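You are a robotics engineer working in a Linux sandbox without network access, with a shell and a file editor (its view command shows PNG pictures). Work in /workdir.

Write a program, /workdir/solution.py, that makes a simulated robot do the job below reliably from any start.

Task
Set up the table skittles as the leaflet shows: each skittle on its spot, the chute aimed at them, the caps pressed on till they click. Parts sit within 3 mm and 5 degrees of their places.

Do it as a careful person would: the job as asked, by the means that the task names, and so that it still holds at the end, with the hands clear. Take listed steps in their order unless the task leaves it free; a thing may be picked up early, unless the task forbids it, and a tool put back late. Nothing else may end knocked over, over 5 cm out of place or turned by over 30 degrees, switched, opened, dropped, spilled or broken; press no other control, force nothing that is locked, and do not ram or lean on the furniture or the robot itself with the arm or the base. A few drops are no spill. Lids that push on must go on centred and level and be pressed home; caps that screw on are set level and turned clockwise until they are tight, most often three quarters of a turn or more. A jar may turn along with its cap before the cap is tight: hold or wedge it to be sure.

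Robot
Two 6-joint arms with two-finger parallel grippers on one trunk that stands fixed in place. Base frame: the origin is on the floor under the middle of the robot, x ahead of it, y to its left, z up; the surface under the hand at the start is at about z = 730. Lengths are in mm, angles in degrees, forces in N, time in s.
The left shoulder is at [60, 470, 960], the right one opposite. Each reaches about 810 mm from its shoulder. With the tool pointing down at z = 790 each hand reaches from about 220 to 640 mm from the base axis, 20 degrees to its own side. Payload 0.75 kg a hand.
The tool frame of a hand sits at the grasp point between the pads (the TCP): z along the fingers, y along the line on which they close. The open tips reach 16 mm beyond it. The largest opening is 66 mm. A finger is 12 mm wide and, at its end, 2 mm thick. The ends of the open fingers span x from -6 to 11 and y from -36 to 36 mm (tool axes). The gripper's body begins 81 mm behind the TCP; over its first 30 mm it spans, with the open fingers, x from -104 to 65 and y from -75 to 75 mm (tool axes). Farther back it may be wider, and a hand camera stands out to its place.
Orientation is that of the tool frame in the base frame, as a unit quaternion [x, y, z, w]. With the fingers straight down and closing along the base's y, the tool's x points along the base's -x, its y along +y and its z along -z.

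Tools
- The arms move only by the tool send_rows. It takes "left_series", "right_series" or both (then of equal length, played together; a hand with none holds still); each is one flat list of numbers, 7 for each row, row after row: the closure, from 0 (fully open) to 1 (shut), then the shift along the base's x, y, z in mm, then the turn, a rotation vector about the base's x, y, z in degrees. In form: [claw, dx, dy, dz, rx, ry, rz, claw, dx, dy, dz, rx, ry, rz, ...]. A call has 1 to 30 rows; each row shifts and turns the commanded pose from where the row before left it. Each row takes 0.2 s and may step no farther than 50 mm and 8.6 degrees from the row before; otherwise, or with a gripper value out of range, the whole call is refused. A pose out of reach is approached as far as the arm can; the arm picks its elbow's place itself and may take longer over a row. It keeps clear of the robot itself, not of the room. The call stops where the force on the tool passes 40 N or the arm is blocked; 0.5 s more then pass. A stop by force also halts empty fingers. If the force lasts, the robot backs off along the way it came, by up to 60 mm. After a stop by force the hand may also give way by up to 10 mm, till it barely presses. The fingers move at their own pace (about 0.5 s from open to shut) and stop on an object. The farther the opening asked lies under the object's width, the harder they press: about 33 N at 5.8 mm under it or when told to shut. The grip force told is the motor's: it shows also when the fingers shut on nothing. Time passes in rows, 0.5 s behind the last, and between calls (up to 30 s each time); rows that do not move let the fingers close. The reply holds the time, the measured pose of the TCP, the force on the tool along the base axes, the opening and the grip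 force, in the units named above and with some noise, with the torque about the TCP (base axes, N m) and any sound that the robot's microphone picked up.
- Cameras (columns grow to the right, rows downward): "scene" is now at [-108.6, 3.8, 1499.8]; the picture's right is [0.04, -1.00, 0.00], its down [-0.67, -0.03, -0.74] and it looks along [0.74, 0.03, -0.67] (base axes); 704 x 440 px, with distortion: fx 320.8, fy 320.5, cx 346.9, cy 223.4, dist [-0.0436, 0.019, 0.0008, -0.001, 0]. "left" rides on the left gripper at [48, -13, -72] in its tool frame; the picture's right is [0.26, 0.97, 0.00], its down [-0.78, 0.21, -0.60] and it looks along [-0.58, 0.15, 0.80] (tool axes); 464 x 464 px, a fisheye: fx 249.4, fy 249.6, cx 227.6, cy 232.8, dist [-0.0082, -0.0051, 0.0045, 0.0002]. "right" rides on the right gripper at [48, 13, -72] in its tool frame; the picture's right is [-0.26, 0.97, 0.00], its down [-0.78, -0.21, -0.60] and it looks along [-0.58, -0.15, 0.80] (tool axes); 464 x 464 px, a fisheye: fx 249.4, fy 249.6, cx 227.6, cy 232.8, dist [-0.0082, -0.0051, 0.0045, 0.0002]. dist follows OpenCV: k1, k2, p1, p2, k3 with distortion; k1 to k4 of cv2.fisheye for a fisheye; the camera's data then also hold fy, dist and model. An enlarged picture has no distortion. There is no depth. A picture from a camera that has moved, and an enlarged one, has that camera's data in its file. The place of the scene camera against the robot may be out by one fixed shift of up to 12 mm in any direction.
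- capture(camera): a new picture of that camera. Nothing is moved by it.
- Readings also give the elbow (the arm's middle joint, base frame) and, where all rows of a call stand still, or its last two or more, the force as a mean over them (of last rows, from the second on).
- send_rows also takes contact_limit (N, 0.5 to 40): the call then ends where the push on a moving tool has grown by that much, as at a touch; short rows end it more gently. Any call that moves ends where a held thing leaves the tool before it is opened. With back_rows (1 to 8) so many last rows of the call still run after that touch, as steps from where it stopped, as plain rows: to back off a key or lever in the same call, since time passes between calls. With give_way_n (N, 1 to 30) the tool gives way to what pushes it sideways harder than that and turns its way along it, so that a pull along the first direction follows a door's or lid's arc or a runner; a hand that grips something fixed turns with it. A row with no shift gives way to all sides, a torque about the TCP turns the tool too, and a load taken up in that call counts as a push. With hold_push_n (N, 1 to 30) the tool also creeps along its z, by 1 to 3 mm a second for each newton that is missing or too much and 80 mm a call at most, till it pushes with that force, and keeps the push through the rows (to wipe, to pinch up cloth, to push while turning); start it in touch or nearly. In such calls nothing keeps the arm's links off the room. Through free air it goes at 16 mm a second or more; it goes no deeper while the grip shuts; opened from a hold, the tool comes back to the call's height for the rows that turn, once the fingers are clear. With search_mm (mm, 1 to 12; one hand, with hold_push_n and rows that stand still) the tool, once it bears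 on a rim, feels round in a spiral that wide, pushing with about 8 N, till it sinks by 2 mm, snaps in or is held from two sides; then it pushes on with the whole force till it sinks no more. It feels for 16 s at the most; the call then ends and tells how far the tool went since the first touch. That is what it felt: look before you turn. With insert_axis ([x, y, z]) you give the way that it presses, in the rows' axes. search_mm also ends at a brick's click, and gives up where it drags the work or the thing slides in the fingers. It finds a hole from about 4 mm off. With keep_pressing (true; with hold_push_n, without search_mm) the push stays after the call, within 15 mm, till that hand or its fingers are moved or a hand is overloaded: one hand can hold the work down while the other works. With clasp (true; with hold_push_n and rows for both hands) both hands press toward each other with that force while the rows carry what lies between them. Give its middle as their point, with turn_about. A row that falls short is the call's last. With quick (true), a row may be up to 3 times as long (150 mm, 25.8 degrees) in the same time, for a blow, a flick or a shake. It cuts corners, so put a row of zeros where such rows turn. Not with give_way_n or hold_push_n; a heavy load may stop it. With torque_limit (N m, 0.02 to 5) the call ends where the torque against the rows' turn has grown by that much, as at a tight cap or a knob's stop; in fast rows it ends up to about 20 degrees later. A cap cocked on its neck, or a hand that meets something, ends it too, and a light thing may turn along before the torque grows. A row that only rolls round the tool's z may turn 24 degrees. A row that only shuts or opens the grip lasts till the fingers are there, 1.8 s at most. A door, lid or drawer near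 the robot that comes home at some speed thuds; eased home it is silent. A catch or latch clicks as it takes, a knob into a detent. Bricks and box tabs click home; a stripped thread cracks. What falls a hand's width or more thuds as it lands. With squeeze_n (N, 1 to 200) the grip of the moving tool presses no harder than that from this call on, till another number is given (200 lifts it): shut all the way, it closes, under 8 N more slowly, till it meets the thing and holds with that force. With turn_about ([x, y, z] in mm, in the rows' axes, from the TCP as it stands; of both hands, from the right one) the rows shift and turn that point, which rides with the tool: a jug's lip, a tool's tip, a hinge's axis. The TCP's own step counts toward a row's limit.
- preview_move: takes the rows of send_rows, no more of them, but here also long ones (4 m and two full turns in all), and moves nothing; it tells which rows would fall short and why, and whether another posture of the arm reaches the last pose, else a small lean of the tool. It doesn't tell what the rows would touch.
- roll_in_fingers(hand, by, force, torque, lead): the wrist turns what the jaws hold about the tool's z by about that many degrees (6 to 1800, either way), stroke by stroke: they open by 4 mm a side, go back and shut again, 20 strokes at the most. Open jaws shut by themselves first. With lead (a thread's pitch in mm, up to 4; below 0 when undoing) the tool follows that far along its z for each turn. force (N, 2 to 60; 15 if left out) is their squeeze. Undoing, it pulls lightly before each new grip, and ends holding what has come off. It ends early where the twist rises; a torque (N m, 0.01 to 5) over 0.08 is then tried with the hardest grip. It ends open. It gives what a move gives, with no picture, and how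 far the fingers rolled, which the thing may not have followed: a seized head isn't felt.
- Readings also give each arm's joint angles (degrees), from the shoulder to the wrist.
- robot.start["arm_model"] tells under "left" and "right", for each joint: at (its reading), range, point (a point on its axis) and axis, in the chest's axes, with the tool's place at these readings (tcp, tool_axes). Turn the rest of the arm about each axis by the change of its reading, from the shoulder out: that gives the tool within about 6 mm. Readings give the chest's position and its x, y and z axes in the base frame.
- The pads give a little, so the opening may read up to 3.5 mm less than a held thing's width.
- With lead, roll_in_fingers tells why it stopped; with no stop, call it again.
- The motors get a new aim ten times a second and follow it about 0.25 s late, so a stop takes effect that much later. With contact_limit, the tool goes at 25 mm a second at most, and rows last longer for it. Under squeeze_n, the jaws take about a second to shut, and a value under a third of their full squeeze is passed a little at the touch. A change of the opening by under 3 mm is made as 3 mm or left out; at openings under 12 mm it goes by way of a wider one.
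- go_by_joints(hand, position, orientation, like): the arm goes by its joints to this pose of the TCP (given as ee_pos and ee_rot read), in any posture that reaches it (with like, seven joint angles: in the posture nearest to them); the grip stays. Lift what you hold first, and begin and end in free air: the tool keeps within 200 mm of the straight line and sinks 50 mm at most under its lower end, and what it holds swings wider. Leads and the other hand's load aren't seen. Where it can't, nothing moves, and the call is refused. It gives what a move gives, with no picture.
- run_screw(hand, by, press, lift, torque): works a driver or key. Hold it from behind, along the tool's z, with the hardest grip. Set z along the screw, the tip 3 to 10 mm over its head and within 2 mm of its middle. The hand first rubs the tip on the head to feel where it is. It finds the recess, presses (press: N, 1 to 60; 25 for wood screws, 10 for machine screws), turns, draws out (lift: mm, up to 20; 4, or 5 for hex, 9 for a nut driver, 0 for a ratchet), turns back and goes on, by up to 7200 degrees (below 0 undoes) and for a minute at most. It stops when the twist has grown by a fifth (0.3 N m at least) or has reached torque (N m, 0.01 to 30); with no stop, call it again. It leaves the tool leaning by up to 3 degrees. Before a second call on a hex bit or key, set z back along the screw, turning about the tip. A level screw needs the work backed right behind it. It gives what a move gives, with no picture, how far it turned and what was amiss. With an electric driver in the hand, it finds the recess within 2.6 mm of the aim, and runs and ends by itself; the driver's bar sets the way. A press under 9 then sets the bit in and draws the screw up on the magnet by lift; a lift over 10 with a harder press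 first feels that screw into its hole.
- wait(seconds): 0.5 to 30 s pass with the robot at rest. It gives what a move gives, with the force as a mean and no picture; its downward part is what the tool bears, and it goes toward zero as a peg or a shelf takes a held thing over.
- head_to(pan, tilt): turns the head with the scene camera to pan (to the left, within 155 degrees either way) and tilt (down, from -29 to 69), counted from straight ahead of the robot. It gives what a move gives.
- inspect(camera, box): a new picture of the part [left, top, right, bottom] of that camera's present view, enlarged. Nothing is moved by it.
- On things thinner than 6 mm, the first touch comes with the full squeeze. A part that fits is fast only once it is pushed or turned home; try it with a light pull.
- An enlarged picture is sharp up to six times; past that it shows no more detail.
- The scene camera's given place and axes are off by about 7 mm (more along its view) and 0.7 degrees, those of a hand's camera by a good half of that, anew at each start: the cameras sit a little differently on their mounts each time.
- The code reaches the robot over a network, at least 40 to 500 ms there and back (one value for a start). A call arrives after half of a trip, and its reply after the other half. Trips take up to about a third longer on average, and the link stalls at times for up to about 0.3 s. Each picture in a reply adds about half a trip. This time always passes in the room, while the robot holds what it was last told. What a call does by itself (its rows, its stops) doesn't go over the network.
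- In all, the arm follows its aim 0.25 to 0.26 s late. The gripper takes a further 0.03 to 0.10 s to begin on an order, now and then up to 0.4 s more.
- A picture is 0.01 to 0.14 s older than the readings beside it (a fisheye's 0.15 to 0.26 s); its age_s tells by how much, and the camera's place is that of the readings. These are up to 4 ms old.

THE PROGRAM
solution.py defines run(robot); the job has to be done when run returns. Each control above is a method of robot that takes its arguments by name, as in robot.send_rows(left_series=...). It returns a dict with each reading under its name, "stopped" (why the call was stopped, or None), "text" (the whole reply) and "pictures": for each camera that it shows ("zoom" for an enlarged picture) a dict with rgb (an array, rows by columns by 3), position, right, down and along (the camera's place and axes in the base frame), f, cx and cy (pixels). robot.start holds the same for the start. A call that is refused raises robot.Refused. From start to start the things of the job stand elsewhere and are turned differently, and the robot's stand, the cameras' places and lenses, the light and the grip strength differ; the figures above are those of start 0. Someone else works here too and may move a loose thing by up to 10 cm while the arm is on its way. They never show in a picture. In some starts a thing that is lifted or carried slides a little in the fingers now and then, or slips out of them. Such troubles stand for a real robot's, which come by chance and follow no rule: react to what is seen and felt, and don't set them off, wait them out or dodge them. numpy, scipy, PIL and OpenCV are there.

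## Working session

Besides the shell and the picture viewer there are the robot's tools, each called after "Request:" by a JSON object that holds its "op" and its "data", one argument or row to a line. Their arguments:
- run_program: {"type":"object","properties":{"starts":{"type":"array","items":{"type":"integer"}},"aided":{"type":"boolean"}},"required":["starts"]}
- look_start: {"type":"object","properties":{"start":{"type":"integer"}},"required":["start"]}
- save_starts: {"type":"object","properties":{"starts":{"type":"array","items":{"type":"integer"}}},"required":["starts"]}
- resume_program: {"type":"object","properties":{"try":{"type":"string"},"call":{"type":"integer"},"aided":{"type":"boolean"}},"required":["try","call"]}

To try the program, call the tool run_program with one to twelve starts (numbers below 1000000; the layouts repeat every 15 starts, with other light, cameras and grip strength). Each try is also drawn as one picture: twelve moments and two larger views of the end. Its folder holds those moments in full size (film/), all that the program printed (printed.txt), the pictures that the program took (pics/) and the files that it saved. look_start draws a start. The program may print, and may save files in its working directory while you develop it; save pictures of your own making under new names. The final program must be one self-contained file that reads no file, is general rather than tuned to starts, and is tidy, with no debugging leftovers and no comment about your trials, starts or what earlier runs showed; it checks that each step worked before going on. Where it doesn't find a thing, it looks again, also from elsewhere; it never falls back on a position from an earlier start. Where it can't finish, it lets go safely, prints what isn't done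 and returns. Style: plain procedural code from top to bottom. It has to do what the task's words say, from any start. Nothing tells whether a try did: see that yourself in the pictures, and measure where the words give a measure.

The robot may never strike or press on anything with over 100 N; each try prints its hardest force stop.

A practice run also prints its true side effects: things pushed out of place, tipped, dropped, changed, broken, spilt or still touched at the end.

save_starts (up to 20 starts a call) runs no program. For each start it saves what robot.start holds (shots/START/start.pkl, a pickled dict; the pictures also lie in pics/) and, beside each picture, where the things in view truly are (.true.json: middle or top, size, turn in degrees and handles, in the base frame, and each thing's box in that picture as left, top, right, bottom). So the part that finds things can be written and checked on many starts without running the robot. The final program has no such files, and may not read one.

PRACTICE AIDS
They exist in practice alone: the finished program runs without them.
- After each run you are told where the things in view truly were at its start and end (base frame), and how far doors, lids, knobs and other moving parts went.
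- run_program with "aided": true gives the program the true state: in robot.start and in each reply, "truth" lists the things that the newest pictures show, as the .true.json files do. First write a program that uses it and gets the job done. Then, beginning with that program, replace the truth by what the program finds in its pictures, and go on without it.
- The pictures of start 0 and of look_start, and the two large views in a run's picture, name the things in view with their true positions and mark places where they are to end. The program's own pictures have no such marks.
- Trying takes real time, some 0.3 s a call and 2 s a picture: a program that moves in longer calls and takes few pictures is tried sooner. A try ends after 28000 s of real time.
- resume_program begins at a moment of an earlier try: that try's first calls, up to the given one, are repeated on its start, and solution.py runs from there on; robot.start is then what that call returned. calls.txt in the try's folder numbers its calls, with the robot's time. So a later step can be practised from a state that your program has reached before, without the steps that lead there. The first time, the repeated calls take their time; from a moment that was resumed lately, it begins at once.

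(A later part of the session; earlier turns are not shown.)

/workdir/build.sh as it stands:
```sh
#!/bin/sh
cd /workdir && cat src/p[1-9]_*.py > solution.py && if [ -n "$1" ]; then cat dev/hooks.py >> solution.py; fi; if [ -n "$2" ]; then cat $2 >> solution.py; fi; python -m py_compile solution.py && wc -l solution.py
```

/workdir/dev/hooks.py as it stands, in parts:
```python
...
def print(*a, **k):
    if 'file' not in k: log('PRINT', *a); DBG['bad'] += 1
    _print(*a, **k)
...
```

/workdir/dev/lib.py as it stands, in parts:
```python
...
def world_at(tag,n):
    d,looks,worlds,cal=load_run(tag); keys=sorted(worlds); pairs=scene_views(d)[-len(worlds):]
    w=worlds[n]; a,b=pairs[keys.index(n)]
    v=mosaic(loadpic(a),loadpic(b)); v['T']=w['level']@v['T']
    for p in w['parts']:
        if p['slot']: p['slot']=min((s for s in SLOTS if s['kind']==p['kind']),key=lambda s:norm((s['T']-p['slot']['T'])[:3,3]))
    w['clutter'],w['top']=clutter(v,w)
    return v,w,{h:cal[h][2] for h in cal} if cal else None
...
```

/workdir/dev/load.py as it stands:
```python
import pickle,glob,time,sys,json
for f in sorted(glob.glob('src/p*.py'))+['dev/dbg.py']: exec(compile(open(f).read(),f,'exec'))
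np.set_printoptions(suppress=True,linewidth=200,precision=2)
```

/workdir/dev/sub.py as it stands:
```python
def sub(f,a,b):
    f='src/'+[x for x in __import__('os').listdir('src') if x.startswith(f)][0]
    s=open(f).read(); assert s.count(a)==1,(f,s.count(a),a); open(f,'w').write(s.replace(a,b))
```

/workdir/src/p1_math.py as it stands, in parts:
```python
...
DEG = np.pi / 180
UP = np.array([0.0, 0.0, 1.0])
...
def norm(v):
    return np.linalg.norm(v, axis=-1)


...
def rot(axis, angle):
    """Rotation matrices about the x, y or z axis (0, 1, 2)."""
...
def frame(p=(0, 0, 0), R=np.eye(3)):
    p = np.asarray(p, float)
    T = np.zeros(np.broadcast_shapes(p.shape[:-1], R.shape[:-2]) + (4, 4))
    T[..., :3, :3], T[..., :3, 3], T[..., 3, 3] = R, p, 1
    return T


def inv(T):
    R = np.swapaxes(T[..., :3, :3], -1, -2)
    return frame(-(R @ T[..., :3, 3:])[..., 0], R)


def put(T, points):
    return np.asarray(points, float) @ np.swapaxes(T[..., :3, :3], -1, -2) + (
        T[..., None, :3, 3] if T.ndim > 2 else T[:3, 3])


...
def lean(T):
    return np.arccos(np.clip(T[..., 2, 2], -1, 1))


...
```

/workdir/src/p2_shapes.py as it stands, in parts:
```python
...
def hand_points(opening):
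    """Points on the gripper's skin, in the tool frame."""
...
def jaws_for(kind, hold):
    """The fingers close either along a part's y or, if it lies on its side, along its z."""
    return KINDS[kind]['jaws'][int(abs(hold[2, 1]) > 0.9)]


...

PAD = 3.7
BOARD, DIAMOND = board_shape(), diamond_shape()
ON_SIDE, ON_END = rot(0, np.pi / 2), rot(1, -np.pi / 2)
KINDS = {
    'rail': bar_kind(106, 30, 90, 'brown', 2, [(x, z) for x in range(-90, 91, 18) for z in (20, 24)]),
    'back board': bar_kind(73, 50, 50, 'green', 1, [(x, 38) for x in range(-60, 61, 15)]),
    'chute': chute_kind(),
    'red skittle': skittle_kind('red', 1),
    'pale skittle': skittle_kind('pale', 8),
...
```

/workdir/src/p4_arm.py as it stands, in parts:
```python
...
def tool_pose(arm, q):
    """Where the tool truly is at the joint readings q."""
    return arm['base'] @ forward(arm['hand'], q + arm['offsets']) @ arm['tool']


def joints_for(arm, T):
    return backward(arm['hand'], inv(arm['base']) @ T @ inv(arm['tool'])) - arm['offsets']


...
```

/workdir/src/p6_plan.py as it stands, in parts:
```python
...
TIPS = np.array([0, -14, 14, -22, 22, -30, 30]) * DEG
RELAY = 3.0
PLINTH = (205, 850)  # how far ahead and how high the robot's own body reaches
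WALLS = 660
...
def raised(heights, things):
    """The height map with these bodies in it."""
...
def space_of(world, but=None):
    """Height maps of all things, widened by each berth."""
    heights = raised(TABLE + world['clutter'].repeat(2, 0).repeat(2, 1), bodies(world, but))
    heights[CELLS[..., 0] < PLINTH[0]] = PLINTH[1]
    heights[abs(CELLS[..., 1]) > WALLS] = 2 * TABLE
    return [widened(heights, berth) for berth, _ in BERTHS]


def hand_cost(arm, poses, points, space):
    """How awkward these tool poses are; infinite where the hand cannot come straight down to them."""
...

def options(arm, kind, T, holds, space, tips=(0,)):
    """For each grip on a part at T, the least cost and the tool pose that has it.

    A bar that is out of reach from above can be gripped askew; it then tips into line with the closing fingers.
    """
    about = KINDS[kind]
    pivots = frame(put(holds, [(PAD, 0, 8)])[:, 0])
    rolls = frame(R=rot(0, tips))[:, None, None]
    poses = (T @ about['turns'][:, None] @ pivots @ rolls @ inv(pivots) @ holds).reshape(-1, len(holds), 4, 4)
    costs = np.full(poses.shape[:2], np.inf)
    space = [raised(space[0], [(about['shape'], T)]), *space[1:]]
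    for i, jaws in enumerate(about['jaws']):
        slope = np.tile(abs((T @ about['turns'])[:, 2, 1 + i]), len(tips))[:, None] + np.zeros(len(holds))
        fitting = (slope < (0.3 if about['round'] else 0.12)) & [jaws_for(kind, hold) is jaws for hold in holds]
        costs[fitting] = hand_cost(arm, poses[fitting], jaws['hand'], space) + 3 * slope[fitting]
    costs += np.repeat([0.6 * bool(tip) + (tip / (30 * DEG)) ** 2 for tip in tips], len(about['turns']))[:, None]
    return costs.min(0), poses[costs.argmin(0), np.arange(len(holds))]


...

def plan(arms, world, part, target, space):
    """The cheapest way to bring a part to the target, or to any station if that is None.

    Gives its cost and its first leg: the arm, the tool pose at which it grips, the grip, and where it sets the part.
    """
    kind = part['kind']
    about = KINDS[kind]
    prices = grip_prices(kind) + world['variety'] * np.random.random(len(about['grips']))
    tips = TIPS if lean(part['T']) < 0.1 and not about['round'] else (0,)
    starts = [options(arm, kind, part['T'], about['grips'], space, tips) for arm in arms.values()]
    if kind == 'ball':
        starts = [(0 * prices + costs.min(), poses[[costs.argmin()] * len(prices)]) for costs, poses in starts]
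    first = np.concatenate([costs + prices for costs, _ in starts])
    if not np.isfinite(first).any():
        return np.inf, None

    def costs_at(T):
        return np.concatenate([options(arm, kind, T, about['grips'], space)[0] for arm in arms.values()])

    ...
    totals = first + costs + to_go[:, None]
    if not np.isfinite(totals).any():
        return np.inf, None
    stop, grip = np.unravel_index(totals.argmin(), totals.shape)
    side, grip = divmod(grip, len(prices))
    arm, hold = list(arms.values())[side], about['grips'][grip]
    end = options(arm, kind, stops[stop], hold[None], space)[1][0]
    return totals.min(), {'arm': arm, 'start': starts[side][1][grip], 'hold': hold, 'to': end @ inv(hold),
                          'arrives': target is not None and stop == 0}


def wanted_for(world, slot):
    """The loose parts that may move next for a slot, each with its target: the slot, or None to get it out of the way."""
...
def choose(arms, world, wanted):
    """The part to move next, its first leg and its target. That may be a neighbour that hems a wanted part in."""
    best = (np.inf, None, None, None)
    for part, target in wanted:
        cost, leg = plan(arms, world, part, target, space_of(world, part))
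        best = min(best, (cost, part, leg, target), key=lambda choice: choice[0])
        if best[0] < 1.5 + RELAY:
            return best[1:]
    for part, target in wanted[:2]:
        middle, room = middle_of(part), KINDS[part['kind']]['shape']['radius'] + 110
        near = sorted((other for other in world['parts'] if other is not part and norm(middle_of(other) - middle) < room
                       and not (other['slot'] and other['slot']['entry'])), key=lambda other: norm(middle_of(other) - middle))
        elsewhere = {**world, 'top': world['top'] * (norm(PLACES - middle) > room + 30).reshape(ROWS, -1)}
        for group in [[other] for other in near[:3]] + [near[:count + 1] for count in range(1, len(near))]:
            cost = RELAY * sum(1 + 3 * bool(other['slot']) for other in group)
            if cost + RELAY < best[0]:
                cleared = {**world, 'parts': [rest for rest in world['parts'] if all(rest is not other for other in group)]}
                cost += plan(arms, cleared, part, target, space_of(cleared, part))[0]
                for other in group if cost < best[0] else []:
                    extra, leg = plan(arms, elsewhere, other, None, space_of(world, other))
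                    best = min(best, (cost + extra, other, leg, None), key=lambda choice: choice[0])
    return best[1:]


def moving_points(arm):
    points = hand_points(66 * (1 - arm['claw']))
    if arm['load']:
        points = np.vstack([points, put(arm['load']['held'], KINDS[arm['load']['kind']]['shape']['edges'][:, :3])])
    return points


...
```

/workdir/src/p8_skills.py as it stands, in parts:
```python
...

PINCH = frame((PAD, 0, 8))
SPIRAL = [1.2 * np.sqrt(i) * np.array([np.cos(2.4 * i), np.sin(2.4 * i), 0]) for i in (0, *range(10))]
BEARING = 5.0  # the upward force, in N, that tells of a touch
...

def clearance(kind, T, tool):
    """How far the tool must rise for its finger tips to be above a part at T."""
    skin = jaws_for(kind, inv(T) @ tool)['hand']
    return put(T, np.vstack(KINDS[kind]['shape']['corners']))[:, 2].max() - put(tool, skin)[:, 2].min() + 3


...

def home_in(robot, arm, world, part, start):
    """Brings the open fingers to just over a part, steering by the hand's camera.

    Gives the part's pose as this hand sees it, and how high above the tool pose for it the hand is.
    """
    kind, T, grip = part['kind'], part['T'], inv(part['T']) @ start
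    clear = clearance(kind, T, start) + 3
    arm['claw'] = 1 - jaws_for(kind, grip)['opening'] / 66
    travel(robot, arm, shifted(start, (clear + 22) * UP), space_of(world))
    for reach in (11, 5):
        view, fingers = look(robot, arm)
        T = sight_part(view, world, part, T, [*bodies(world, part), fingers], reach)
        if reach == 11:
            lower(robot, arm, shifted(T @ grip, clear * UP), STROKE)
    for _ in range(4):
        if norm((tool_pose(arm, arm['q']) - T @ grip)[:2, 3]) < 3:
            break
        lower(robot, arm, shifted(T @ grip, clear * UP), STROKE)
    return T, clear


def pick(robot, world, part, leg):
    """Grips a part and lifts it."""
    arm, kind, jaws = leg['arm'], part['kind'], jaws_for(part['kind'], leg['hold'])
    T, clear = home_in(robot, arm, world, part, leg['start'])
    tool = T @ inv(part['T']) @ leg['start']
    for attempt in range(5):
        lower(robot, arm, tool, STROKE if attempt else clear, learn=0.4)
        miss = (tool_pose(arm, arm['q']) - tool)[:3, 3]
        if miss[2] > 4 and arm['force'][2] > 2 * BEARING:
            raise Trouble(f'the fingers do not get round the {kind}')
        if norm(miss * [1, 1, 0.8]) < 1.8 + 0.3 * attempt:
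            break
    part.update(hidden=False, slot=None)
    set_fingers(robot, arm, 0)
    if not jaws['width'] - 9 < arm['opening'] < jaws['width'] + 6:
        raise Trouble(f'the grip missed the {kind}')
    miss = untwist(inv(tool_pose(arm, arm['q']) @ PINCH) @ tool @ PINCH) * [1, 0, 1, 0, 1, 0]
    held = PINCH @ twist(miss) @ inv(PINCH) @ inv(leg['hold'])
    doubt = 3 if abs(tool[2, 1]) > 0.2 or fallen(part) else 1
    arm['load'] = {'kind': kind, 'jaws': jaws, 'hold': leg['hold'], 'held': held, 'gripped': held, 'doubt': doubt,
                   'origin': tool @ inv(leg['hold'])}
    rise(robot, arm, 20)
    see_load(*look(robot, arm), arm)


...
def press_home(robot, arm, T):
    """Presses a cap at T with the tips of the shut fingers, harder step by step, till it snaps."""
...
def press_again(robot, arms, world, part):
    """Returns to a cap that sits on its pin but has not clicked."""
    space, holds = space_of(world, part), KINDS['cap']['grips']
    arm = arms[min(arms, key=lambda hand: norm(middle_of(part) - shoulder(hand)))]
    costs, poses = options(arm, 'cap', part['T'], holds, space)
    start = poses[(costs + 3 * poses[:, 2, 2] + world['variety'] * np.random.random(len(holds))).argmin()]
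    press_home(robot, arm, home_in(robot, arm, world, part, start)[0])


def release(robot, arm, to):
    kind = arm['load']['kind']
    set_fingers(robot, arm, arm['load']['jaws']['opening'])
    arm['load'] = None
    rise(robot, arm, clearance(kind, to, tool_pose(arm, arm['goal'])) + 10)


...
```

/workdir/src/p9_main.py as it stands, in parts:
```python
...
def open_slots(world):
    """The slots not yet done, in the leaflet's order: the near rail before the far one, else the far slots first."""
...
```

```bash
cd /workdir && cat src/p5* src/p7*
```

```text
# ---------------------------------------------------------------- finding the things

ROWS, COLUMNS, CORNER = 180, 340, np.array([180.0, -680.0])
PLACES = lattice(CORNER[0] + 4 * np.arange(ROWS), CORNER[1] + 4 * np.arange(COLUMNS), [TABLE])
STANDING = (4, 4, 0.7, 0.4, 0.4, 4)


def mosaic(left, right):
    """Joins two enlarged pictures that lie side by side."""
    scale = left['f'] / right['f']
    shift = (left['cx'] - scale * right['cx'], left['cy'] - scale * right['cy'])
    rows, columns = left['rgb'].shape[:2]
    size = (int(shift[0] + scale * columns), rows)
    rgb = cv2.warpAffine(right['rgb'], np.c_[np.eye(2) * scale, shift], size, borderMode=cv2.BORDER_REPLICATE)
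    seam = int(shift[0] + columns) // 2
    rgb[:, :seam] = left['rgb'][:, :seam]
    return {**left, 'rgb': rgb}


def bodies(world, but=None):
    return [(BOARD, world['board'])] + [(KINDS[part['kind']]['shape'], part['T'])
                                        for part in world['parts'] if part is not but]


def new_part(kind, T, slot=None):
    """A known part. It is `hidden` if only a hand's camera has seen it, and `fast` once it has clicked home."""
    return {'kind': kind, 'T': T, 'slot': slot, 'hidden': False, 'fast': False}


def middle_of(part):
    return put(part['T'], KINDS[part['kind']]['shape']['middle'])


def refute(world, part):
    """Forgets a part. It then takes a better fit to find one like it in that place."""
    world['parts'] = [other for other in world['parts'] if other is not part]
    world['refuted'].append((part['kind'], middle_of(part)))


def fallen(part):
    return part['kind'] != 'ball' and lean(part['T']) > 0.3


def over_board(world, points):
    return (abs(put(inv(world['board']), points)[..., :2]) < BOARD['high'][:2]).all(-1)


def ground_under(world, point):
    return np.array([*point[:2], DECK if over_board(world, point) else TABLE])


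def has_colour(view, points, colour):
    P = put(inv(view['T']), points)
    return in_view(view, P) & (likeness(sample(view['rgb'], pixels(view, P)), colour) > 0.4)


def cells(points):
    """Groups of points that lie near each other."""
    keys = points[:, 0] // 90 * 100 + points[:, 1] // 90
    return [points[keys == key] for key in np.unique(keys)]


def best_board(view, diamonds, sigmas, turns):
    """The board's best fit, given guesses for the pose of its diamond."""
    fits = []
    for guess in diamonds:
        T = fit(view, DIAMOND, guess, sigmas, [], 10)['T']
        for turn in turns:
            fits.append(fit(view, BOARD, T @ frame(R=rot(2, turn)) @ frame(-SPOTS[0]), sigmas, [], 8))
    return max(fits, key=lambda found: found['count'], default=None)


def search_board(view):
    spots = PLACES + (DECK - TABLE) * UP
    spots = spots[has_colour(view, spots, COLOUR['red'])]
    around = np.mean([has_colour(view, spots + 20 * d, COLOUR['green']) for d in ring(6)], 0)
    guesses = []
    for group in cells(spots[around > 0.4]):
        for yaw in np.arange(0, 90, 4) * DEG:
            poses = frame(group, rot(2, yaw))
            scores = sweep(view, DIAMOND, poses, 3)
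            guesses.append((scores.max(), poses[scores.argmax()]))
    guesses = [T for _, T in sorted(guesses, key=lambda guess: -guess[0])[:2]]
    return best_board(view, guesses, (10, 10, 10, 1, 1, 5), np.arange(4) * np.pi / 2)


def candidates(view, world, kind, rest, places, taken):
    """Poses at which a part of this kind may rest, the likeliest first."""
    shape = KINDS[kind]['shape']
    middles = places + 0.7 * put(rest, shape['middle'])
    free = sample(taken, pixels(view, put(inv(view['T']), middles))) == 0
    places = places[free & has_colour(view, middles, shape['colour'])]
    if KINDS[kind]['round'] and abs(rest[2, 2]) > 0.99:
        yaws = [0]
    else:
        yaws = np.arange(0, np.pi if len(KINDS[kind]['turns']) == 2 else 2 * np.pi, 5 / shape['radius'])
    guesses = []
    for group in cells(places):
        for yaw in yaws:
            poses = frame(group, rot(2, yaw)) @ rest
            scores = sweep(view, shape, poses, 2.2, taken)
            guesses += zip(scores[scores > 0.33], poses[scores > 0.33])
    return [T for _, T in sorted(guesses, key=lambda guess: -guess[0])]


def inner_points(shape, T, scales):
    return put(T, np.vstack([corners.mean(0) + s * (corners - corners.mean(0)) for corners in shape['corners'] for s in scales]))


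def shows_colour(view, shape, T, others):
    """Whether what is in sight of a part at T has the part's colour."""
    to_camera, points = inv(view['T']), inner_points(shape, T, (0.5, 0.75))
    P = put(to_camera, points)
    seen = in_view(view, P) & ~blocked(P, [(other, to_camera @ pose) for other, pose in others], 0.5)
    return has_colour(view, points[seen], shape['colour']).sum() >= 0.25 * seen.sum()


def overlaps(others, shape, T):
    """Whether a part at T would lie inside one of the other bodies."""
    points = inner_points(shape, T, (0.1, 0.35, 0.6, 0.8))
    return any(((put(inv(pose), points) @ planes[:, :3].T + planes[:, 3]).max(1) < 0).any()
               for other, pose in others for planes in other['solids'])


def lies_loose(view, world, shape, T):
    """Whether the table or known things show around the foot of a part at T."""
    seen_at = inv(view['T']) @ T
    P, out = across(outline(shape, seen_at), seen_at)
    uv = pixels(view, P + 4 * out)[np.argsort(put(view['T'], P)[:, 2])]
    uv = uv[sample(silhouettes(view, [(shape, T)]), uv) == 0]
    uv = uv[:len(uv) // 2 + 1]
    known = sample(silhouettes(view, bodies(world)), uv) > 0
    return np.sum(known | (likeness(sample(view['rgb'], uv), COLOUR['table']) > 0.3)) > 0.8 * len(uv)


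def missing(world, kind):
    return KINDS[kind]['count'] - sum(part['kind'] == kind for part in world['parts'])


def search_parts(view, world, kind, rest, places, screens, least):
    """Adds the parts of this kind that rest so at these places and show at least that share of their outline."""
    shape, tried = KINDS[kind]['shape'], []
    nudges = frame(lattice(np.arange(-24.0, 25, 2), [0], [0]))
    for T in candidates(view, world, kind, rest, places, silhouettes(view, [*bodies(world)[1:], *screens])):
        middle, others = put(T, shape['middle']), [*bodies(world), *screens]
        if not missing(world, kind) or len(tried) > 30:
            break
        if any(norm(middle - other) < 0.3 * shape['radius'] + 4 for other in tried) or overlaps(others, shape, T):
            continue
        tried.append(middle)
        found = fit(view, shape, T, STANDING, others, 6)
        if not KINDS[kind]['round']:
            poses = found['T'] @ nudges
            found = fit(view, shape, poses[sweep(view, shape, poses, 1.5).argmax()], STANDING, others, 5)
        doubts = sum(name == kind and norm(middle - place) < 10 for name, place in world['refuted'])
        doubts += kind == 'pale skittle' and over_board(world, middle)  # the wood's marks may look like one
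        if found['share'] < least + 0.12 * doubts - 0.18 * (kind == 'cap') or found['sight'] < 0.35:
            continue
        if overlaps(others, shape, found['T']) or not shows_colour(view, shape, found['T'], others):
            continue
        if not KINDS[kind]['round'] or lies_loose(view, world, shape, found['T']):
            world['parts'].append(new_part(kind, found['T']))


def search_missing(view, world, region, passes, screens=()):
    """Seeks the missing parts, on the table before on the board. A pass is a way to rest and the least share."""
    aboard = over_board(world, region)
    for way, least in passes:
        for places in (region[~aboard], region[aboard] + (DECK - TABLE) * UP):
            known = None
            while known != len(world['parts']) and len(places):
                known = len(world['parts'])
                for kind, about in KINDS.items():
                    if way < len(about['rests']) and missing(world, kind):
                        search_parts(view, world, kind, about['rests'][way], places, screens, least)


def search_close(view, world, fingers, middle):
    """Seeks the missing parts around a point with a hand's camera, whose word then counts over the scene camera's."""
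    known, refuted = len(world['parts']), world['refuted']
    world['refuted'] = []
    passes = [(way, least) for least in (0.9, 0.8) for way in range(4)]
    search_missing(view, world, PLACES[norm((PLACES - middle)[:, :2]) < 170], passes, [fingers])
    world['refuted'] = refuted
    for part in world['parts'][known:]:
        part['hidden'] = True


def square(size):
    return np.ones((size, size), np.uint8)


def clutter(view, world):
    """How high unknown things may stand at each place, and where the table's top lies."""
    rgb = cv2.GaussianBlur(view['rgb'], (0, 0), 1.2)
    table = (likeness(rgb, COLOUR['table']) > 0.3).astype(np.uint8)
    _, labels, sizes, _ = cv2.connectedComponentsWithStats(cv2.erode(table, square(9)))
    widest = (labels == 1 + sizes[1:, 4].argmax()).astype(np.uint8)
    top = cv2.fillConvexPoly(np.zeros_like(table), cv2.convexHull(cv2.findNonZero(widest)), 1)
    known = cv2.dilate(silhouettes(view, bodies(world)), square(9))
    unknown = cv2.morphologyEx((1 - table) * (1 - known), cv2.MORPH_OPEN, square(4))
    unknown = cv2.morphologyEx(unknown, cv2.MORPH_CLOSE, square(5))
    labels = cv2.connectedComponents(unknown)[1]
    white = np.bincount(labels.ravel(), likeness(rgb, COLOUR['white']).ravel() > 0.3)
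    paper = ((white > 0.4 * np.bincount(labels.ravel())) & (white > 2000))[labels] * unknown

    feet = pixels(view, put(inv(view['T']), PLACES))
    standing = np.flatnonzero(sample(unknown * top, feet))
    heights = np.zeros(len(PLACES), np.float32)
    for height in range(5, 300, 5):
        heights[standing] = height
        uv = pixels(view, put(inv(view['T']), PLACES[standing] + height * UP))
        standing = standing[sample(unknown, np.maximum(uv, 0)) > 0]
    heights, leans_back = heights.reshape(ROWS, -1), sample(paper, feet).reshape(ROWS, -1) > 0
    for i in range(1, ROWS):
        heights[i] = np.where(leans_back[i], np.minimum(heights[i], heights[i - 1] + 11), heights[i])
    return heights, sample(top, feet).reshape(ROWS, -1)


# ---------------------------------------------------------------- surveying and calibrating

def scene_view(robot, world):
    view = mosaic(*[view_of(robot.inspect(camera='scene', box=box)['pictures']['zoom'], world['gains'])
                    for box in world['boxes']])
    return {**view, 'T': world['level'] @ view['T']}


def levelled(board):
    return frame((*board[:2, 3], DECK), rot(2, heading(board)))


def new_world(robot):
    """Turns the head to the table and finds the board, whose top then serves as the level."""
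    for tilt in (48, 44, 52):
        robot.head_to(pan=0, tilt=tilt)
        view = view_of(robot.capture(camera='scene')['pictures']['scene'])
        uv = pixels(view, put(inv(view['T']), [(200, 540, TABLE), (200, -600, TABLE), (840, 0, TABLE + 70)]))
        (left, bottom), (right, _), (_, top) = np.clip(uv, 0, np.array(view['rgb'].shape[1::-1]) - 1).astype(int).tolist()
        middle = (left + right) // 2
        plinth = pixels(view, put(inv(view['T']), lattice(range(100, 181, 10), range(-300, 301, 10), [PLINTH[1]])))
        world = {'boxes': ([left, top, middle + 4, bottom], [middle - 4, top, right, bottom]),
                 'gains': balance(sample(view['rgb'], plinth), (0.01, 0, 0)),
                 'level': np.eye(4), 'parts': [], 'refuted': [], 'tries': [], 'lost': None, 'variety': 0.0}
        found = search_board(scene_view(robot, world))
        if found and found['share'] > 0.6:
            return {**world, 'board': levelled(found['T']), 'level': levelled(found['T']) @ inv(found['T'])}
    raise Trouble('the board was not found')


def settled(world, kind, T):
    """The resting pose that is nearest to a fitted one."""
    about = KINDS[kind]
    middle = put(T, about['shape']['middle'])
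    alike = T @ about['turns']
    nearness = alike[:, 2, :3] @ np.array(about['rests'])[:, 2, :3].T
    turn, way = np.unravel_index(nearness.argmax(), nearness.shape)
    T, rest = alike[turn], about['rests'][way]
    axis = 0 if abs(rest[2, 0]) < 0.5 else 2
    yaw = np.arctan2(T[1, axis], T[0, axis]) - np.arctan2(rest[1, axis], rest[0, axis])
    return frame(ground_under(world, middle), rot(2, yaw)) @ rest


def astray(kind, A, B):
    """How far a part's marks at the pose A lie to the side of those at B, and how far above."""
    gaps = put(A, KINDS[kind]['marks']) - put(B, KINDS[kind]['marks'])
    return norm(gaps[:, :2]).max(), gaps[:, 2].max()


def occupant(world, slot):
    return next((part for part in world['parts'] if part['slot'] is slot), None)


def seats(world, kind):
    """The slots whose pins or rings centre a part of this kind, each with the poses that it can have there."""
    turns = KINDS[kind]['turns'][:1 if KINDS[kind]['round'] else 2]
    slots = [slot for slot in SLOTS if slot['kind'] == kind and 'skittle' not in kind]
    return [(slot, world['board'] @ slot['T'] @ turn) for slot in slots for turn in turns]


def search_seats(view, world):
    """Adds the missing parts that sit in their slots."""
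    for kind, about in KINDS.items():
        for slot, T in seats(world, kind):
            if id(slot) in world['tries'] and missing(world, kind) and not occupant(world, slot):
                found = fit(view, about['shape'], T, (1, 1, 0.5, 0.3, 0.3, 1), bodies(world), 3)
                if (found['share'] > 0.72 and astray(kind, found['T'], T)[0] < 2.6
                        and shows_colour(view, about['shape'], T, bodies(world))):
                    world['parts'].append(new_part(kind, found['T'], slot))


def survey(robot, world):
    """Follows the board and the known parts in the scene camera, and seeks the others."""
    view = scene_view(robot, world)
    found = fit(view, BOARD, world['board'], STANDING, bodies(world)[1:], 8)
    if found['share'] < 0.62:
        found = max(found, search_board(view) or found, key=lambda choice: choice['share'])
    board = levelled(found['T'])
    for part in world['parts']:
        if over_board(world, middle_of(part)):
            part['T'] = board @ inv(world['board']) @ part['T']
    world['board'], kept = board, []
    for part in world['parts']:
        found = fit(view, KINDS[part['kind']]['shape'], part['T'], STANDING, bodies(world, part), 5)
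        stays = part['slot'] and found['share'] > 0.4 and astray(part['kind'], found['T'], part['T'])[0] < 3
        if stays or found['sight'] < 0.3 or part['hidden'] or part['fast']:
            kept.append(part)
        elif found['share'] > 0.65 and not any(astray(part['kind'], found['T'], T)[0] < 3 and abs(T - found['T'])[2, 3] < 3
                                               for _, T in seats(world, part['kind'])):
            part.update(T=settled(world, part['kind'], found['T']), slot=None)
            kept.append(part)
    world['parts'] = kept
    search_seats(view, world)
    search_missing(view, world, PLACES, ((0, 0.88), (0, 0.74), (1, 0.74), (2, 0.74), (3, 0.74)))
    world['clutter'], world['top'] = clutter(view, world)


def viewpoints(arm, world, space, aim, scatter):
    """Tool poses well clear of all things, from which the hand's camera looks at about this point."""
    rng, count = np.random.default_rng(0), 3000
    azimuth, tilt, roll = rng.uniform((-np.pi, 0, -np.pi), (np.pi, 0.75, np.pi), (count, 3)).T
    R = rot(2, azimuth) @ rot(1, tilt) @ DOWN @ rot(2, roll)
    back = arm['mount'][:3, 3] + np.outer(rng.uniform(220, 420, count), arm['mount'][:3, 2])
    poses = frame(aim + rng.uniform(-1, 1, (count, 1)) * scatter - (R @ back[..., None])[..., 0], R)
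    q, p = joints_for(arm, poses), poses[:, :3, 3]
    poses = poses[reachable(arm, q) & (q[:, 1] > -12 * DEG) & (q[:, 2] > 45 * DEG) & (q[:, 4] > 25 * DEG) & (abs(q[:, 5]) < 160 * DEG)
                  & (p[:, 2] > TABLE + 155) & (p[:, 2] < TABLE + 240) & (p[:, 0] > 240) & (abs(p[:, 1]) < 400)]
    skin = put(poses, hand_points(66)[::3])
    return poses[(skin[..., 2] - 40 > widened(space[3], 36)[cell_of(skin)]).all(1)]


def sight_board(view, world, fingers, wide):
    """The board as a hand's camera sees it. A wide search turns the camera about till the diamond fits."""
    guess, sigmas = world['board'], (10, 10, 10, 3, 3, 3)
    if wide:
        swings = np.arange(-15, 15, 0.6) * DEG
        turns = Rotation.from_rotvec(lattice(swings, swings, np.arange(-9, 10, 3) * DEG)).as_matrix()
        poses = view['T'] @ frame(R=turns) @ inv(view['T']) @ guess @ frame(SPOTS[0])
        guess = best_board(view, [poses[sweep(view, DIAMOND, poses, 3).argmax()]], sigmas, [0])['T']
    others = [(shape, guess @ inv(world['board']) @ T) for shape, T in bodies(world)[1:]]
    return fit(view, BOARD, guess, sigmas, [*others, fingers], 12, view['T'][:3, 3])


def fit_arm(arm, sightings, board):
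    """Sets the errors of the arm's foot, joints and tool so that all sightings show the board in one place."""
    sigmas = np.r_[15, 15, 4, np.array([0.7, 0.7, 1.5, 4, 4, 4, 4, 4, 4]) * DEG, 1.5, 1.5, 1.5, np.full(3, 0.7 * DEG)]
    centre = frame(board[:3, 3])

    def errors(x):
        arm.update(base=centre @ twist((x * sigmas)[:6]) @ inv(centre), offsets=(x * sigmas)[6:12], tool=twist((x * sigmas)[12:]))
        return np.concatenate([x] + [weight @ untwist(inv(tool_pose(arm, q) @ arm['mount'] @ seen) @ board)
                                     for q, seen, weight in sightings])

    errors(least_squares(errors, np.zeros(18), loss='soft_l1', f_scale=2.5).x)


def calibrate(robot, arm, world):
    """Looks at the board from poses that differ in all joints, to learn where the hand truly is."""
    space, sightings, visited = space_of(world), [], [arm['q']]
    while len(sightings) < 10 and len(visited) < 18:
        wide = len(sightings) < 3
        aim, scatter = put(world['board'], SPOTS[0] * wide), world['board'][:3, 0] * 170 * (not wide)
        poses = viewpoints(arm, world, space, aim, scatter)
        gaps = norm((joints_for(arm, poses)[:, None] - visited) * [2, 2, 1.5, 1, 1, 0.5]).min(1)
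        travel(robot, arm, poses[gaps.argmax() if sightings else norm(poses[:, :3, 3] - aim).argmin()], space)
        view, fingers = look(robot, arm)
        visited.append(arm['q'])
        see_fingers(view, arm)
        found = sight_board(view, world, fingers, wide)
        if found['share'] > 0.55 and found['count'] > 70:
            seen = inv(view['T']) @ found['T']
            doubt = np.linalg.inv(found['info']) + spread((0.6, 0.6, 0.6, 0.15, 0.15, 0.15), inv(seen))
            sightings.append((arm['q'], seen, np.linalg.cholesky(np.linalg.inv(doubt)).T))
            fit_arm(arm, sightings, world['board'])
    if len(sightings) < 6:
        raise Trouble(f"the {arm['hand']} hand's camera does not find the board")


def park(robot, arm, world):
    """Takes the arm out of the scene camera's way."""
    q = backward(arm['hand'], PARKING[arm['hand']])
    if abs(arm['goal'] - q).max() > 6 * DEG:
        glide(robot, arm, [*route(arm, tool_pose(arm, q), space_of(world))[0], q])
        anchor(robot, arm)


def look_around(robot, arms, world, kind):
    """Seeks the parts that the scene camera misses with the hands' cameras."""
    for hand, arm in arms.items():
        space = space_of(world)
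        for aim in lattice([330, 500, 670], SIDE[hand] * np.array([60, 250, 440]), [TABLE]):
            poses = viewpoints(arm, world, space, aim, np.zeros(3))
            if len(poses) and missing(world, kind):
                travel(robot, arm, poses[(poses @ arm['mount'])[:, 2, 2].argmin()], space)
                view, fingers = look(robot, arm)
                search_close(view, world, fingers, aim)
        park(robot, arm, world)
```

```bash
cd /workdir && cp -r src dev/src_023 && cat dev/hooks.py && cat dev/t32.py && cat dev/mkresume.py && cat dev/lib.py
```

```text
import os, pickle, time
np.set_printoptions(suppress=True, linewidth=200, precision=1)
DBG = dict(bad=0, n=0, t=0, view=None, items=[], log=open('log.txt', 'w'), state=[], tag='')
def log(*a): print('%4d %5.0f' % (DBG['n'], DBG['t']), *a, file=DBG['log'], flush=True)
def shape_name(s):
    return next((k for k, a in KINDS.items() if a['shape'] is s), 'board' if s is BOARD else 'other')
def flush_view():
    if DBG['view'] is not None and DBG['items']:
        v = DBG['view']; DBG['state'].append((DBG['vn'], v['T'], DBG['items']))
    DBG['view'] = None; DBG['items'] = []
class Spy:
    def __init__(s, robot): s.robot = robot; s.start = robot.start; s.Refused = robot.Refused
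    def __getattr__(s, name):
        def call(**kw):
            if DBG['bad'] > 20: raise SystemExit('too many troubles')
            r = getattr(s.robot, name)(**kw); DBG['n'] += 1; DBG['t'] = r.get('time_s', DBG['t']); DBG['reply'] = r
            if r.get('truth'): DBG['truth'] = r['truth']
            extra = [l for l in r['text'].split('\n') if not l.startswith(('time_s', 'left_', 'right_', 'chest', 'head', 'left joints', 'right joints', 'stops so far'))]
            if name == 'send_rows' and (extra or r['stopped']): log('   TEXT', extra, r['stopped'])
            return r
        return call
def wrap(name, before=None, after=None):
    f = globals()[name]
    def g(*a, **k):
        if before: before(*a, **k)
        r = f(*a, **k)
        if after: after(r, *a, **k)
        return r
    globals()[name] = g
def _look(r, robot, arm): flush_view(); DBG['view'] = r[0]; DBG['vn'] = DBG['n']; DBG['items'] = [('fingers', arm['opening'], inv(r[0]['T']) @ r[1][1])]
wrap('look', after=_look)
def _scene(r, robot, world): flush_view()
wrap('scene_view', after=_scene)
def _track(r, view, shape, T0, prior, others, reach):
    if DBG['view'] is not None and not DBG.get('mute'):
        d = put(r['T'], shape['middle']) - put(T0, shape['middle']); R = view['T'][:3, :3]
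        a = R @ r['T'][:3, :3] @ untwist(inv(T0) @ r['T'])[3:] / DEG
        DBG['items'].append((shape_name(shape), T0, r['T']))
        log('   fit', shape_name(shape), 'share %.2f sight %.2f n %.0f' % (r['share'], r['sight'], r['count']), R @ d, a)
wrap('track', after=_track)
wrap('search_missing', lambda *a: DBG.update(mute=True), lambda *a: DBG.update(mute=False))
def _lower(r, robot, arm, T, height, *a, **k):
    A = tool_pose(arm, arm['q'])
    log('   lower %.0f' % height, 'miss', A[:3, 3] - T[:3, 3], 'rot %.1f' % (norm(untwist(inv(A) @ T)[3:]) / DEG), 'F', arm['force'])
wrap('lower', after=_lower)
wrap('set_fingers', after=lambda r, robot, arm, o: log('   fingers', o, arm['opening'], 'F', arm['force']))
def _pick(robot, world, part, leg):
    T = leg['start']; DBG['hold'] = leg['hold']
    log('PICK', part['kind'], leg['arm']['hand'], middle_of(part), 'hold', leg['hold'][:3, 3], 'tilt %.0f tip %.0f' % (np.arccos(-T[2, 2]) / DEG, np.arcsin(T[2, 1]) / DEG), 'q', (joints_for(leg['arm'], T) / DEG).round(), '->', leg['to'][:3, 3], leg['arrives'])
wrap('pick', _pick)
def _load(r, view, fingers, arm):
    P = frame((PAD, 0, 8)); d = untwist(inv(P) @ arm['load']['held'] @ DBG['hold'] @ P); log('   in hand', d[:3], d[3:] / DEG, 'open', arm['opening'])
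wrap('see_load', after=_load)
def _placed(r, robot, arm, world, part, to, slot, space):
    log('PLACED', part['kind'], (inv(world['board']) @ part['T'])[:3, 3] - slot['T'][:3, 3], 'yaw %.1f' % (untwist(inv(to) @ part['T'])[5] / DEG))
wrap('put_in', lambda robot, arm, world, part, to, *a: log('PUT q', (joints_for(arm, to @ inv(arm['load']['held'])) / DEG).round()), _placed)
wrap('set_down', lambda *a: log('SET'))
wrap('release', lambda robot, arm, to: log('   release', np.array(astray(arm['load']['kind'], load_pose(arm), to)), 'F', arm['force']))
def _bear(r, robot, arm, T, push):
    A = tool_pose(arm, arm['q']); log('   bear', push, 'miss', A[:3, 3] - T[:3, 3], 'at', arm['load'] and load_pose(arm)[:3, 3] - DBG['aim'][:3, 3], 'F', arm['force'])
DBG['aim'] = np.eye(4)
wrap('bear', after=_bear)
wrap('thread', lambda robot, arm, world, part, to, aim, entry: DBG.update(aim=aim))
wrap('press_home', lambda robot, arm, T: (DBG.update(aim=T), log('POKE')))
wrap('see_place', after=lambda r, robot, arm, *a: log('   seen', (load_pose(arm) - r)[:3, 3]))
wrap('sink', after=lambda r, robot, arm, to, h: log('   sink', np.array(load_astray(arm, to))))
wrap('see_fingers', lambda *a: DBG.update(mute=True), lambda *a: DBG.update(mute=False))
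wrap('low_route', after=lambda r, arm, *a: log('   route', r and (len(r[0]), round(r[1]), np.percentile((tool_pose(arm, np.array(r[0])) @ arm['load']['held'])[:, 2, 3] - TABLE, [0, 25, 50, 75, 100]))))
wrap('look_around', lambda *a: log('LOOKAROUND'))
def _fit_arm(r, arm, sightings, board):
    e = np.array([untwist(inv(frame(tool_pose(arm, q)[:3, 3])) @ tool_pose(arm, q) @ arm['mount'] @ s @ inv(board) @ frame(tool_pose(arm, q)[:3, 3])) for q, s, w in sightings])
    DBG.setdefault('cal', {})[arm['hand']] = (sightings, board, {k: v for k, v in arm.items()})
    if len(sightings) in (6, 10): log('CAL', arm['hand'], arm['offsets'] / DEG, 'base', put(arm['base'], board[:3, 3]) - board[:3, 3], untwist(arm['base'])[3:] / DEG, 'tool', arm['tool'][:3, 3], 'res', norm(e[:, :3]), (norm(e[:, 3:]) / DEG).round(2).max())
wrap('fit_arm', after=_fit_arm)
def _survey(r, robot, world):
    log('SURVEY', world['board'][:2, 3], '%.1f' % (heading(world['board']) / DEG), 'missing', [k for k in KINDS if missing(world, k)], 'fallen', [p['kind'] for p in world['parts'] if lean(p['T']) > 0.3 and p['kind'] != 'ball'], 'filled', sum(bool(p['slot']) for p in world['parts']))
    DBG['state'].append((DBG['n'], 'world', pickle.dumps({**world, 'clutter': None, 'top': None})))
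wrap('survey', after=_survey)
_print = print
def print(*a, **k):
    if 'file' not in k: log('PRINT', *a); DBG['bad'] += 1
    _print(*a, **k)
_run = run
def run(robot):
    try: _run(Spy(robot))
    finally:
        flush_view(); pickle.dump((DBG['state'], DBG.get('cal')), open('state.pkl', 'wb'))
# Monte Carlo: can the planner recover a fallen part?  t32.py kind n seed
exec(open('dev/lib.py').read())
kind=sys.argv[1].replace('_',' '); N=int(sys.argv[2]); rng=np.random.default_rng(int(sys.argv[3])); about=KINDS[kind]
base=[]
for tag in ('020_start3','020_start4','020_start5','020_start8','019_start1'):
    d,looks,worlds,cal=load_run(tag)
    ns=[n for n,w in sorted(worlds.items()) if n>80 and open_slots({**w,'parts':[{**p,'slot':p['slot'] and min((s for s in SLOTS if s['kind']==p['kind']),key=lambda s:norm((s['T']-p['slot']['T'])[:3,3]))} for p in w['parts']]})[:1] and sum(1 for p in w['parts'] if p['slot'])==dict(rail=0,cap=3,chute=6).get(kind,7 if kind=='back board' else 11)] or [sorted(worlds)[2]]
    base.append(world_at(tag,ns[0]))
ok=0; bad=[]
for i in range(N):
    v,w,arms=base[i%len(base)]; w={**w,'parts':[dict(p) for p in w['parts']],'variety':0}
    slot=[s for s in open_slots(w) if s['kind']==kind][0]
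    part=[p for p in w['parts'] if p['kind']==kind and not p['slot']][0]; H=space_of(w,part)[0]
    while True:
        p=np.array([rng.uniform(270,660),rng.uniform(-450,350),0]); g=ground_under(w,p); yaw=rng.uniform(0,6.28)
        T=frame(g,rot(2,yaw))@about['rests'][min(int(sys.argv[4]) if len(sys.argv)>4 else 1,len(about['rests'])-1)]
        h=H[cell_of(put(T,np.vstack([about['shape']['edges'][:,:3]])))]
        if abs(h-g[2]).max()<1: break
    part['T']=T; t0=time.time(); legs=[]
    for k in range(6):
        mv,leg,target=choose(arms,w,[(part,w['board']@slot['T'])])
        if not leg: legs.append('FAIL'); break
        legs.append(('' if mv is part else mv['kind']+':')+'%s%.0f>%.0f%s'%(leg['arm']['hand'][0],np.arccos(-leg['start'][2,2])/DEG,np.arccos(-(leg['to']@leg['hold'])[2,2])/DEG,'^' if lean(leg['to'])<.1 else '|' if abs(leg['to'][2,0])>.9 and not about['round'] else '_'))
        if leg['arrives']: ok+=1; break
        mv.update(T=leg['to'],slot=None)
    if not (leg and leg['arrives']):
        H=np.clip((space_of(w)[0]-TABLE)*2.5,0,255).astype('u1'); H=cv2.applyColorMap(H,cv2.COLORMAP_JET); r,c=cell_of(T[:3,3]); cv2.circle(H,(int(c),int(r)),5,(255,255,255),1)
        H=H[::-1,::-1][60:,60:-30].copy(); cv2.putText(H,str(i),(5,20),0,.7,(255,255,255),2); bad.append(H); cv2.imwrite('v/bad_%s.jpg'%kind[0],grid(bad,3))
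    print(i,g.round(),'yaw %.0f'%(yaw/DEG),' '.join(legs),'%.0fs'%(time.time()-t0),flush=True)
print(kind,ok,'of',N)
# usage: mkresume.py RUN SURVEYCALL [body.py] -> dev/_resume.py ; resume the run at SURVEYCALL
import pickle,sys,glob,base64,zlib
d=sorted(glob.glob('runs/'+sys.argv[1]+'*'))[0]; st,cal=pickle.load(open(d+'/state.pkl','rb'))
w=[pickle.loads(s[2]) for s in st if isinstance(s[1],str) and s[0]==int(sys.argv[2])][0]
blob=base64.b64encode(zlib.compress(pickle.dumps((w,{h:c[2] for h,c in cal.items()},{h:(None,None,c[2]) for h,c in cal.items()})))).decode()
body=open(sys.argv[3]).read() if len(sys.argv)>3 else 'def resumed(robot, arms, world): work(robot, arms, world)\n'
open('dev/_resume.py','w').write(f'''
import base64, zlib
{body}
def _run(robot):
    world, arms, DBG['cal'] = pickle.loads(zlib.decompress(base64.b64decode({blob!r})))
    DBG['n'] = {sys.argv[2]}
    world['tries'] = []; world.pop('taken', None)
    for part in world['parts']:
        if part['slot']: part['slot'] = next(s for s in SLOTS if s['kind'] == part['kind'] and np.allclose(s['T'], part['slot']['T'], atol=1.5))
    for arm in arms.values():
        arm.update(load=None); take_reading(arm, robot.start); arm['claw'] = 1 - arm['opening'] / 66; anchor(robot, arm)
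    survey(robot, world)
    resumed(robot, arms, world)
''')
exec(open('dev/load.py').read())
def run_dir(tag): return sorted(glob.glob('runs/'+tag+'*'))[0] if not tag.startswith('runs') else tag
def load_run(tag):
    d=run_dir(tag); st,cal=pickle.load(open(d+'/state.pkl','rb'))
    pics=[p[:-4] for p in sorted(glob.glob(d+'/pics/*.png'),key=lambda p:int(p.split('/')[-1].split('_')[0])) if p.endswith(('left.png','right.png')) and not p.split('/')[-1].startswith('000')]
    looks=[s for s in st if not isinstance(s[1],str)]
    pics=pics[len(pics)-len(looks):] if len(pics)>len(looks) else pics
    return d,{s[0]:(p,s[1],s[2]) for p,s in zip(pics,looks)},{s[0]:pickle.loads(s[2]) for s in st if isinstance(s[1],str)},cal
def shape_of(n): return BOARD if n=='board' else KINDS[n]['shape']
def scene_views(d):
    z=sorted(glob.glob(d+'/pics/*_zoom.png'),key=lambda p:int(p.split('/')[-1].split('_')[0]))
    return [(a[:-4],b[:-4]) for a,b in zip(z[::2],z[1::2])]
def world_at(tag,n):
    d,looks,worlds,cal=load_run(tag); keys=sorted(worlds); pairs=scene_views(d)[-len(worlds):]
    w=worlds[n]; a,b=pairs[keys.index(n)]
    v=mosaic(loadpic(a),loadpic(b)); v['T']=w['level']@v['T']
    for p in w['parts']:
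        if p['slot']: p['slot']=min((s for s in SLOTS if s['kind']==p['kind']),key=lambda s:norm((s['T']-p['slot']['T'])[:3,3]))
    w['clutter'],w['top']=clutter(v,w)
    return v,w,{h:cal[h][2] for h in cal} if cal else None
def show_world(v,w,path='v/see.jpg',scale=1):
    im=overlay(v,[(s,inv(v['T'])@T) for s,T in bodies(w)],scale)
    H=space_of(w)[0]; H=np.clip((H-TABLE)*2.5,0,255).astype('u1')[::-1,::-1]; H=cv2.applyColorMap(H,cv2.COLORMAP_JET)
    H=cv2.resize(H,None,fx=im.shape[1]/H.shape[1],fy=im.shape[1]/H.shape[1],interpolation=cv2.INTER_NEAREST)
    cv2.imwrite(path,np.vstack([im,H]),[1,85])
```

```bash
cd /workdir && export OMP_NUM_THREADS=1 OPENBLAS_NUM_THREADS=1 && cat dev/sub.py && cat > /tmp/e1.py <<'EOF'
exec(open('dev/sub.py').read())
sub('p6','''RELAY = 3.0
''','''YAWS = np.array([-45, -32, -20, 20, 32, 45]) * DEG
RELAY = 3.0
''')
sub('p6','''def options(arm, kind, T, holds, space, tips=(0,)):
    """For each grip on a part at T, the least cost and the tool pose that has it.

    A bar that is out of reach from above can be gripped askew; it then tips into line with the closing fingers.
    """
    about = KINDS[kind]
    pivots = frame(put(holds, [(PAD, 0, 8)])[:, 0])
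    rolls = frame(R=rot(0, tips))[:, None, None]
    poses = (T @ about['turns'][:, None] @ pivots @ rolls @ inv(pivots) @ holds).reshape(-1, len(holds), 4, 4)
    costs = np.full(poses.shape[:2], np.inf)
    space = [raised(space[0], [(about['shape'], T)]), *space[1:]]
    for i, jaws in enumerate(about['jaws']):
        slope = np.tile(abs((T @ about['turns'])[:, 2, 1 + i]), len(tips))[:, None] + np.zeros(len(holds))
        fitting = (slope < (0.3 if about['round'] else 0.12)) & [jaws_for(kind, hold) is jaws for hold in holds]
        costs[fitting] = hand_cost(arm, poses[fitting], jaws['hand'], space) + 3 * slope[fitting]
    costs += np.repeat([0.6 * bool(tip) + (tip / (30 * DEG)) ** 2 for tip in tips], len(about['turns']))[:, None]
''','''def options(arm, kind, T, holds, space, skews=np.zeros((1, 3)), wide=False):
    """For each grip on a part at T, the least cost and the tool pose that has it.

    A grip may be askew by one of the rotation vectors `skews`; the part then comes into line with the closing fingers.
    """
    about = KINDS[kind]
    poses = T @ about['turns'][:, None] @ holds
    pivots, turns = frame((poses @ PINCH)[..., :3, 3]), frame(R=Rotation.from_rotvec(skews).as_matrix())
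    poses = (pivots @ turns[:, None, None] @ inv(pivots) @ poses).reshape(-1, len(holds), 4, 4)
    costs = np.full(poses.shape[:2], np.inf)
    space = [raised(space[0], [(about['shape'], T)]), *space[1:]]
    for i, jaws in enumerate(about['jaws']):
        slope = np.tile(abs((T @ about['turns'])[:, 2, 1 + i]), len(skews))[:, None] + np.zeros(len(holds))
        fitting = (slope < (0.3 if about['round'] else 0.12)) & [jaws_for(kind, hold) is jaws for hold in holds]
        costs[fitting] = hand_cost(arm, poses[fitting], hand_points(66) if wide else jaws['hand'], space) + 3 * slope[fitting]
    costs += np.repeat(0.6 * skews.any(1) + (norm(skews) / (30 * DEG)) ** 2, len(about['turns']))[:, None]
''')
sub('p6','''def plan(arms, world, part, target, space):
    """The cheapest way to bring a part to the target, or to any station if that is None.

    Gives its cost and its first leg: the arm, the tool pose at which it grips, the grip, and where it sets the part.
    """''','''def plan(arms, world, part, target, space, crosswise=False):
    """The cheapest way to bring a part to the target, or to any station if that is None.

    Gives its cost and its first leg: the arm, the tool pose at which it grips, the grip, and where it sets the part.
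    A grip that lies `crosswise` to the part, with the fingers wide open, reaches farther.
    """''')
sub('p6','''    tips = TIPS if lean(part['T']) < 0.1 and not about['round'] else (0,)
    starts = [options(arm, kind, part['T'], about['grips'], space, tips) for arm in arms.values()]
''','''    tips = TIPS if lean(part['T']) < 0.1 and not about['round'] else [0]
    skews = np.outer(YAWS, UP) if crosswise else np.outer(tips, part['T'][:3, 0])
    starts = [options(arm, kind, part['T'], about['grips'], space, skews, crosswise) for arm in arms.values()]
''')
sub('p6','''                          'arrives': target is not None and stop == 0}''',
'''                          'opening': 66 if crosswise else jaws_for(kind, hold)['opening'],
                          'arrives': target is not None and stop == 0}''')
sub('p6','''                    best = min(best, (cost + extra, other, leg, None), key=lambda choice: choice[0])
    return best[1:]
''','''                    best = min(best, (cost + extra, other, leg, None), key=lambda choice: choice[0])
    for part, _ in wanted if best[1] is None else []:
        cost, leg = plan(arms, world, part, None, space_of(world, part), crosswise=True)
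        best = min(best, (cost, part, leg, None), key=lambda choice: choice[0])
    return best[1:]
''')
sub('p8','''PINCH = frame((PAD, 0, 8))
''','')
sub('p2','''PAD = 3.7
''','''PAD = 3.7
PINCH = frame((PAD, 0, 8))
''')
sub('p8','''def clearance(kind, T, tool):
    """How far the tool must rise for its finger tips to be above a part at T."""
    skin = jaws_for(kind, inv(T) @ tool)['hand']
    return put(T, np.vstack(KINDS[kind]['shape']['corners']))[:, 2].max() - put(tool, skin)[:, 2].min() + 3
''','''def clearance(arm, kind, T, tool):
    """How far the tool must rise for its finger tips to be above a part at T."""
    return put(T, np.vstack(KINDS[kind]['shape']['corners']))[:, 2].max() - put(tool, moving_points(arm))[:, 2].min() + 3
''')
sub('p8','''def home_in(robot, arm, world, part, start):''','''def home_in(robot, arm, world, part, start, opening):''')
sub('p8','''    kind, T, grip = part['kind'], part['T'], inv(part['T']) @ start
    clear = clearance(kind, T, start) + 3
    arm['claw'] = 1 - jaws_for(kind, grip)['opening'] / 66
''','''    T, grip, arm['claw'] = part['T'], inv(part['T']) @ start, 1 - opening / 66
    clear = clearance(arm, part['kind'], T, start) + 3
''')
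sub('p8','''home_in(robot, arm, world, part, leg['start'])''','''home_in(robot, arm, world, part, leg['start'], leg['opening'])''')
sub('p8','''    press_home(robot, arm, home_in(robot, arm, world, part, start)[0])''','''    press_home(robot, arm, home_in(robot, arm, world, part, start, 32)[0])''')
sub('p8','''clearance(kind, to, tool_pose(arm, arm['goal'])) + 10)''','''clearance(arm, kind, to, tool_pose(arm, arm['goal'])) + 10)''')
EOF
python /tmp/e1.py && ./build.sh && cat dev/load.py | head -30 && cat > /tmp/t60.py <<'EOF'
exec(open('dev/lib.py').read())
v,w,arms=world_at('023_start104',805); w['variety']=0
slot=open_slots(w)[0]; print(slot['kind'])
t0=time.time()
part,leg,target=choose(arms,w,wanted_for(w,slot))
print(time.time()-t0, part and part['kind'], target)
if leg:
    T=leg['start']; print(leg['arm']['hand'], T.round(2), np.arccos(-T[2,2])/DEG, joints_for(leg['arm'],T)/DEG, leg['to'].round(2), leg['hold'].round(2), (inv(part['T'])@T).round(2))
EOF
python /tmp/t60.py
```

```text
def sub(f,a,b):
    f='src/'+[x for x in __import__('os').listdir('src') if x.startswith(f)][0]
    s=open(f).read(); assert s.count(a)==1,(f,s.count(a),a); open(f,'w').write(s.replace(a,b))
1836 solution.py
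import pickle,glob,time,sys,json
for f in sorted(glob.glob('src/p*.py'))+['dev/dbg.py']: exec(compile(open(f).read(),f,'exec'))
np.set_printoptions(suppress=True,linewidth=200,precision=2)
red skittle
1.2214560508728027 red skittle None
left [[  0.62  -0.7    0.36 657.35]
 [ -0.6   -0.72  -0.35 175.96]
 [  0.5    0.    -0.86 749.05]
 [  0.     0.     0.     1.  ]] 30.30000000000002 [ -23.61   64.58   47.88  -16.29   40.04 -151.74] [[ -0.07  -0.5   -0.86 326.07]
 [ -0.04   0.87  -0.5   17.94]
 [  1.     0.    -0.08 742.44]
 [  0.     0.     0.     1.  ]] [[ 0.57  0.   -0.82  7.71]
 [ 0.    1.    0.    0.  ]
 [ 0.82  0.    0.57 13.09]
 [ 0.    0.    0.    1.  ]] [[-0.56 -0.04  0.83 -7.8 ]
 [ 0.46 -0.85  0.27 -3.83]
 [ 0.69  0.53  0.5  14.18]
 [ 0.    0.    0.    1.  ]]
```

```bash
cd /workdir && python dev/mkresume.py 023_start104 805 && ./build.sh dev dev/_resume.py
```

```text
1939 solution.py
```

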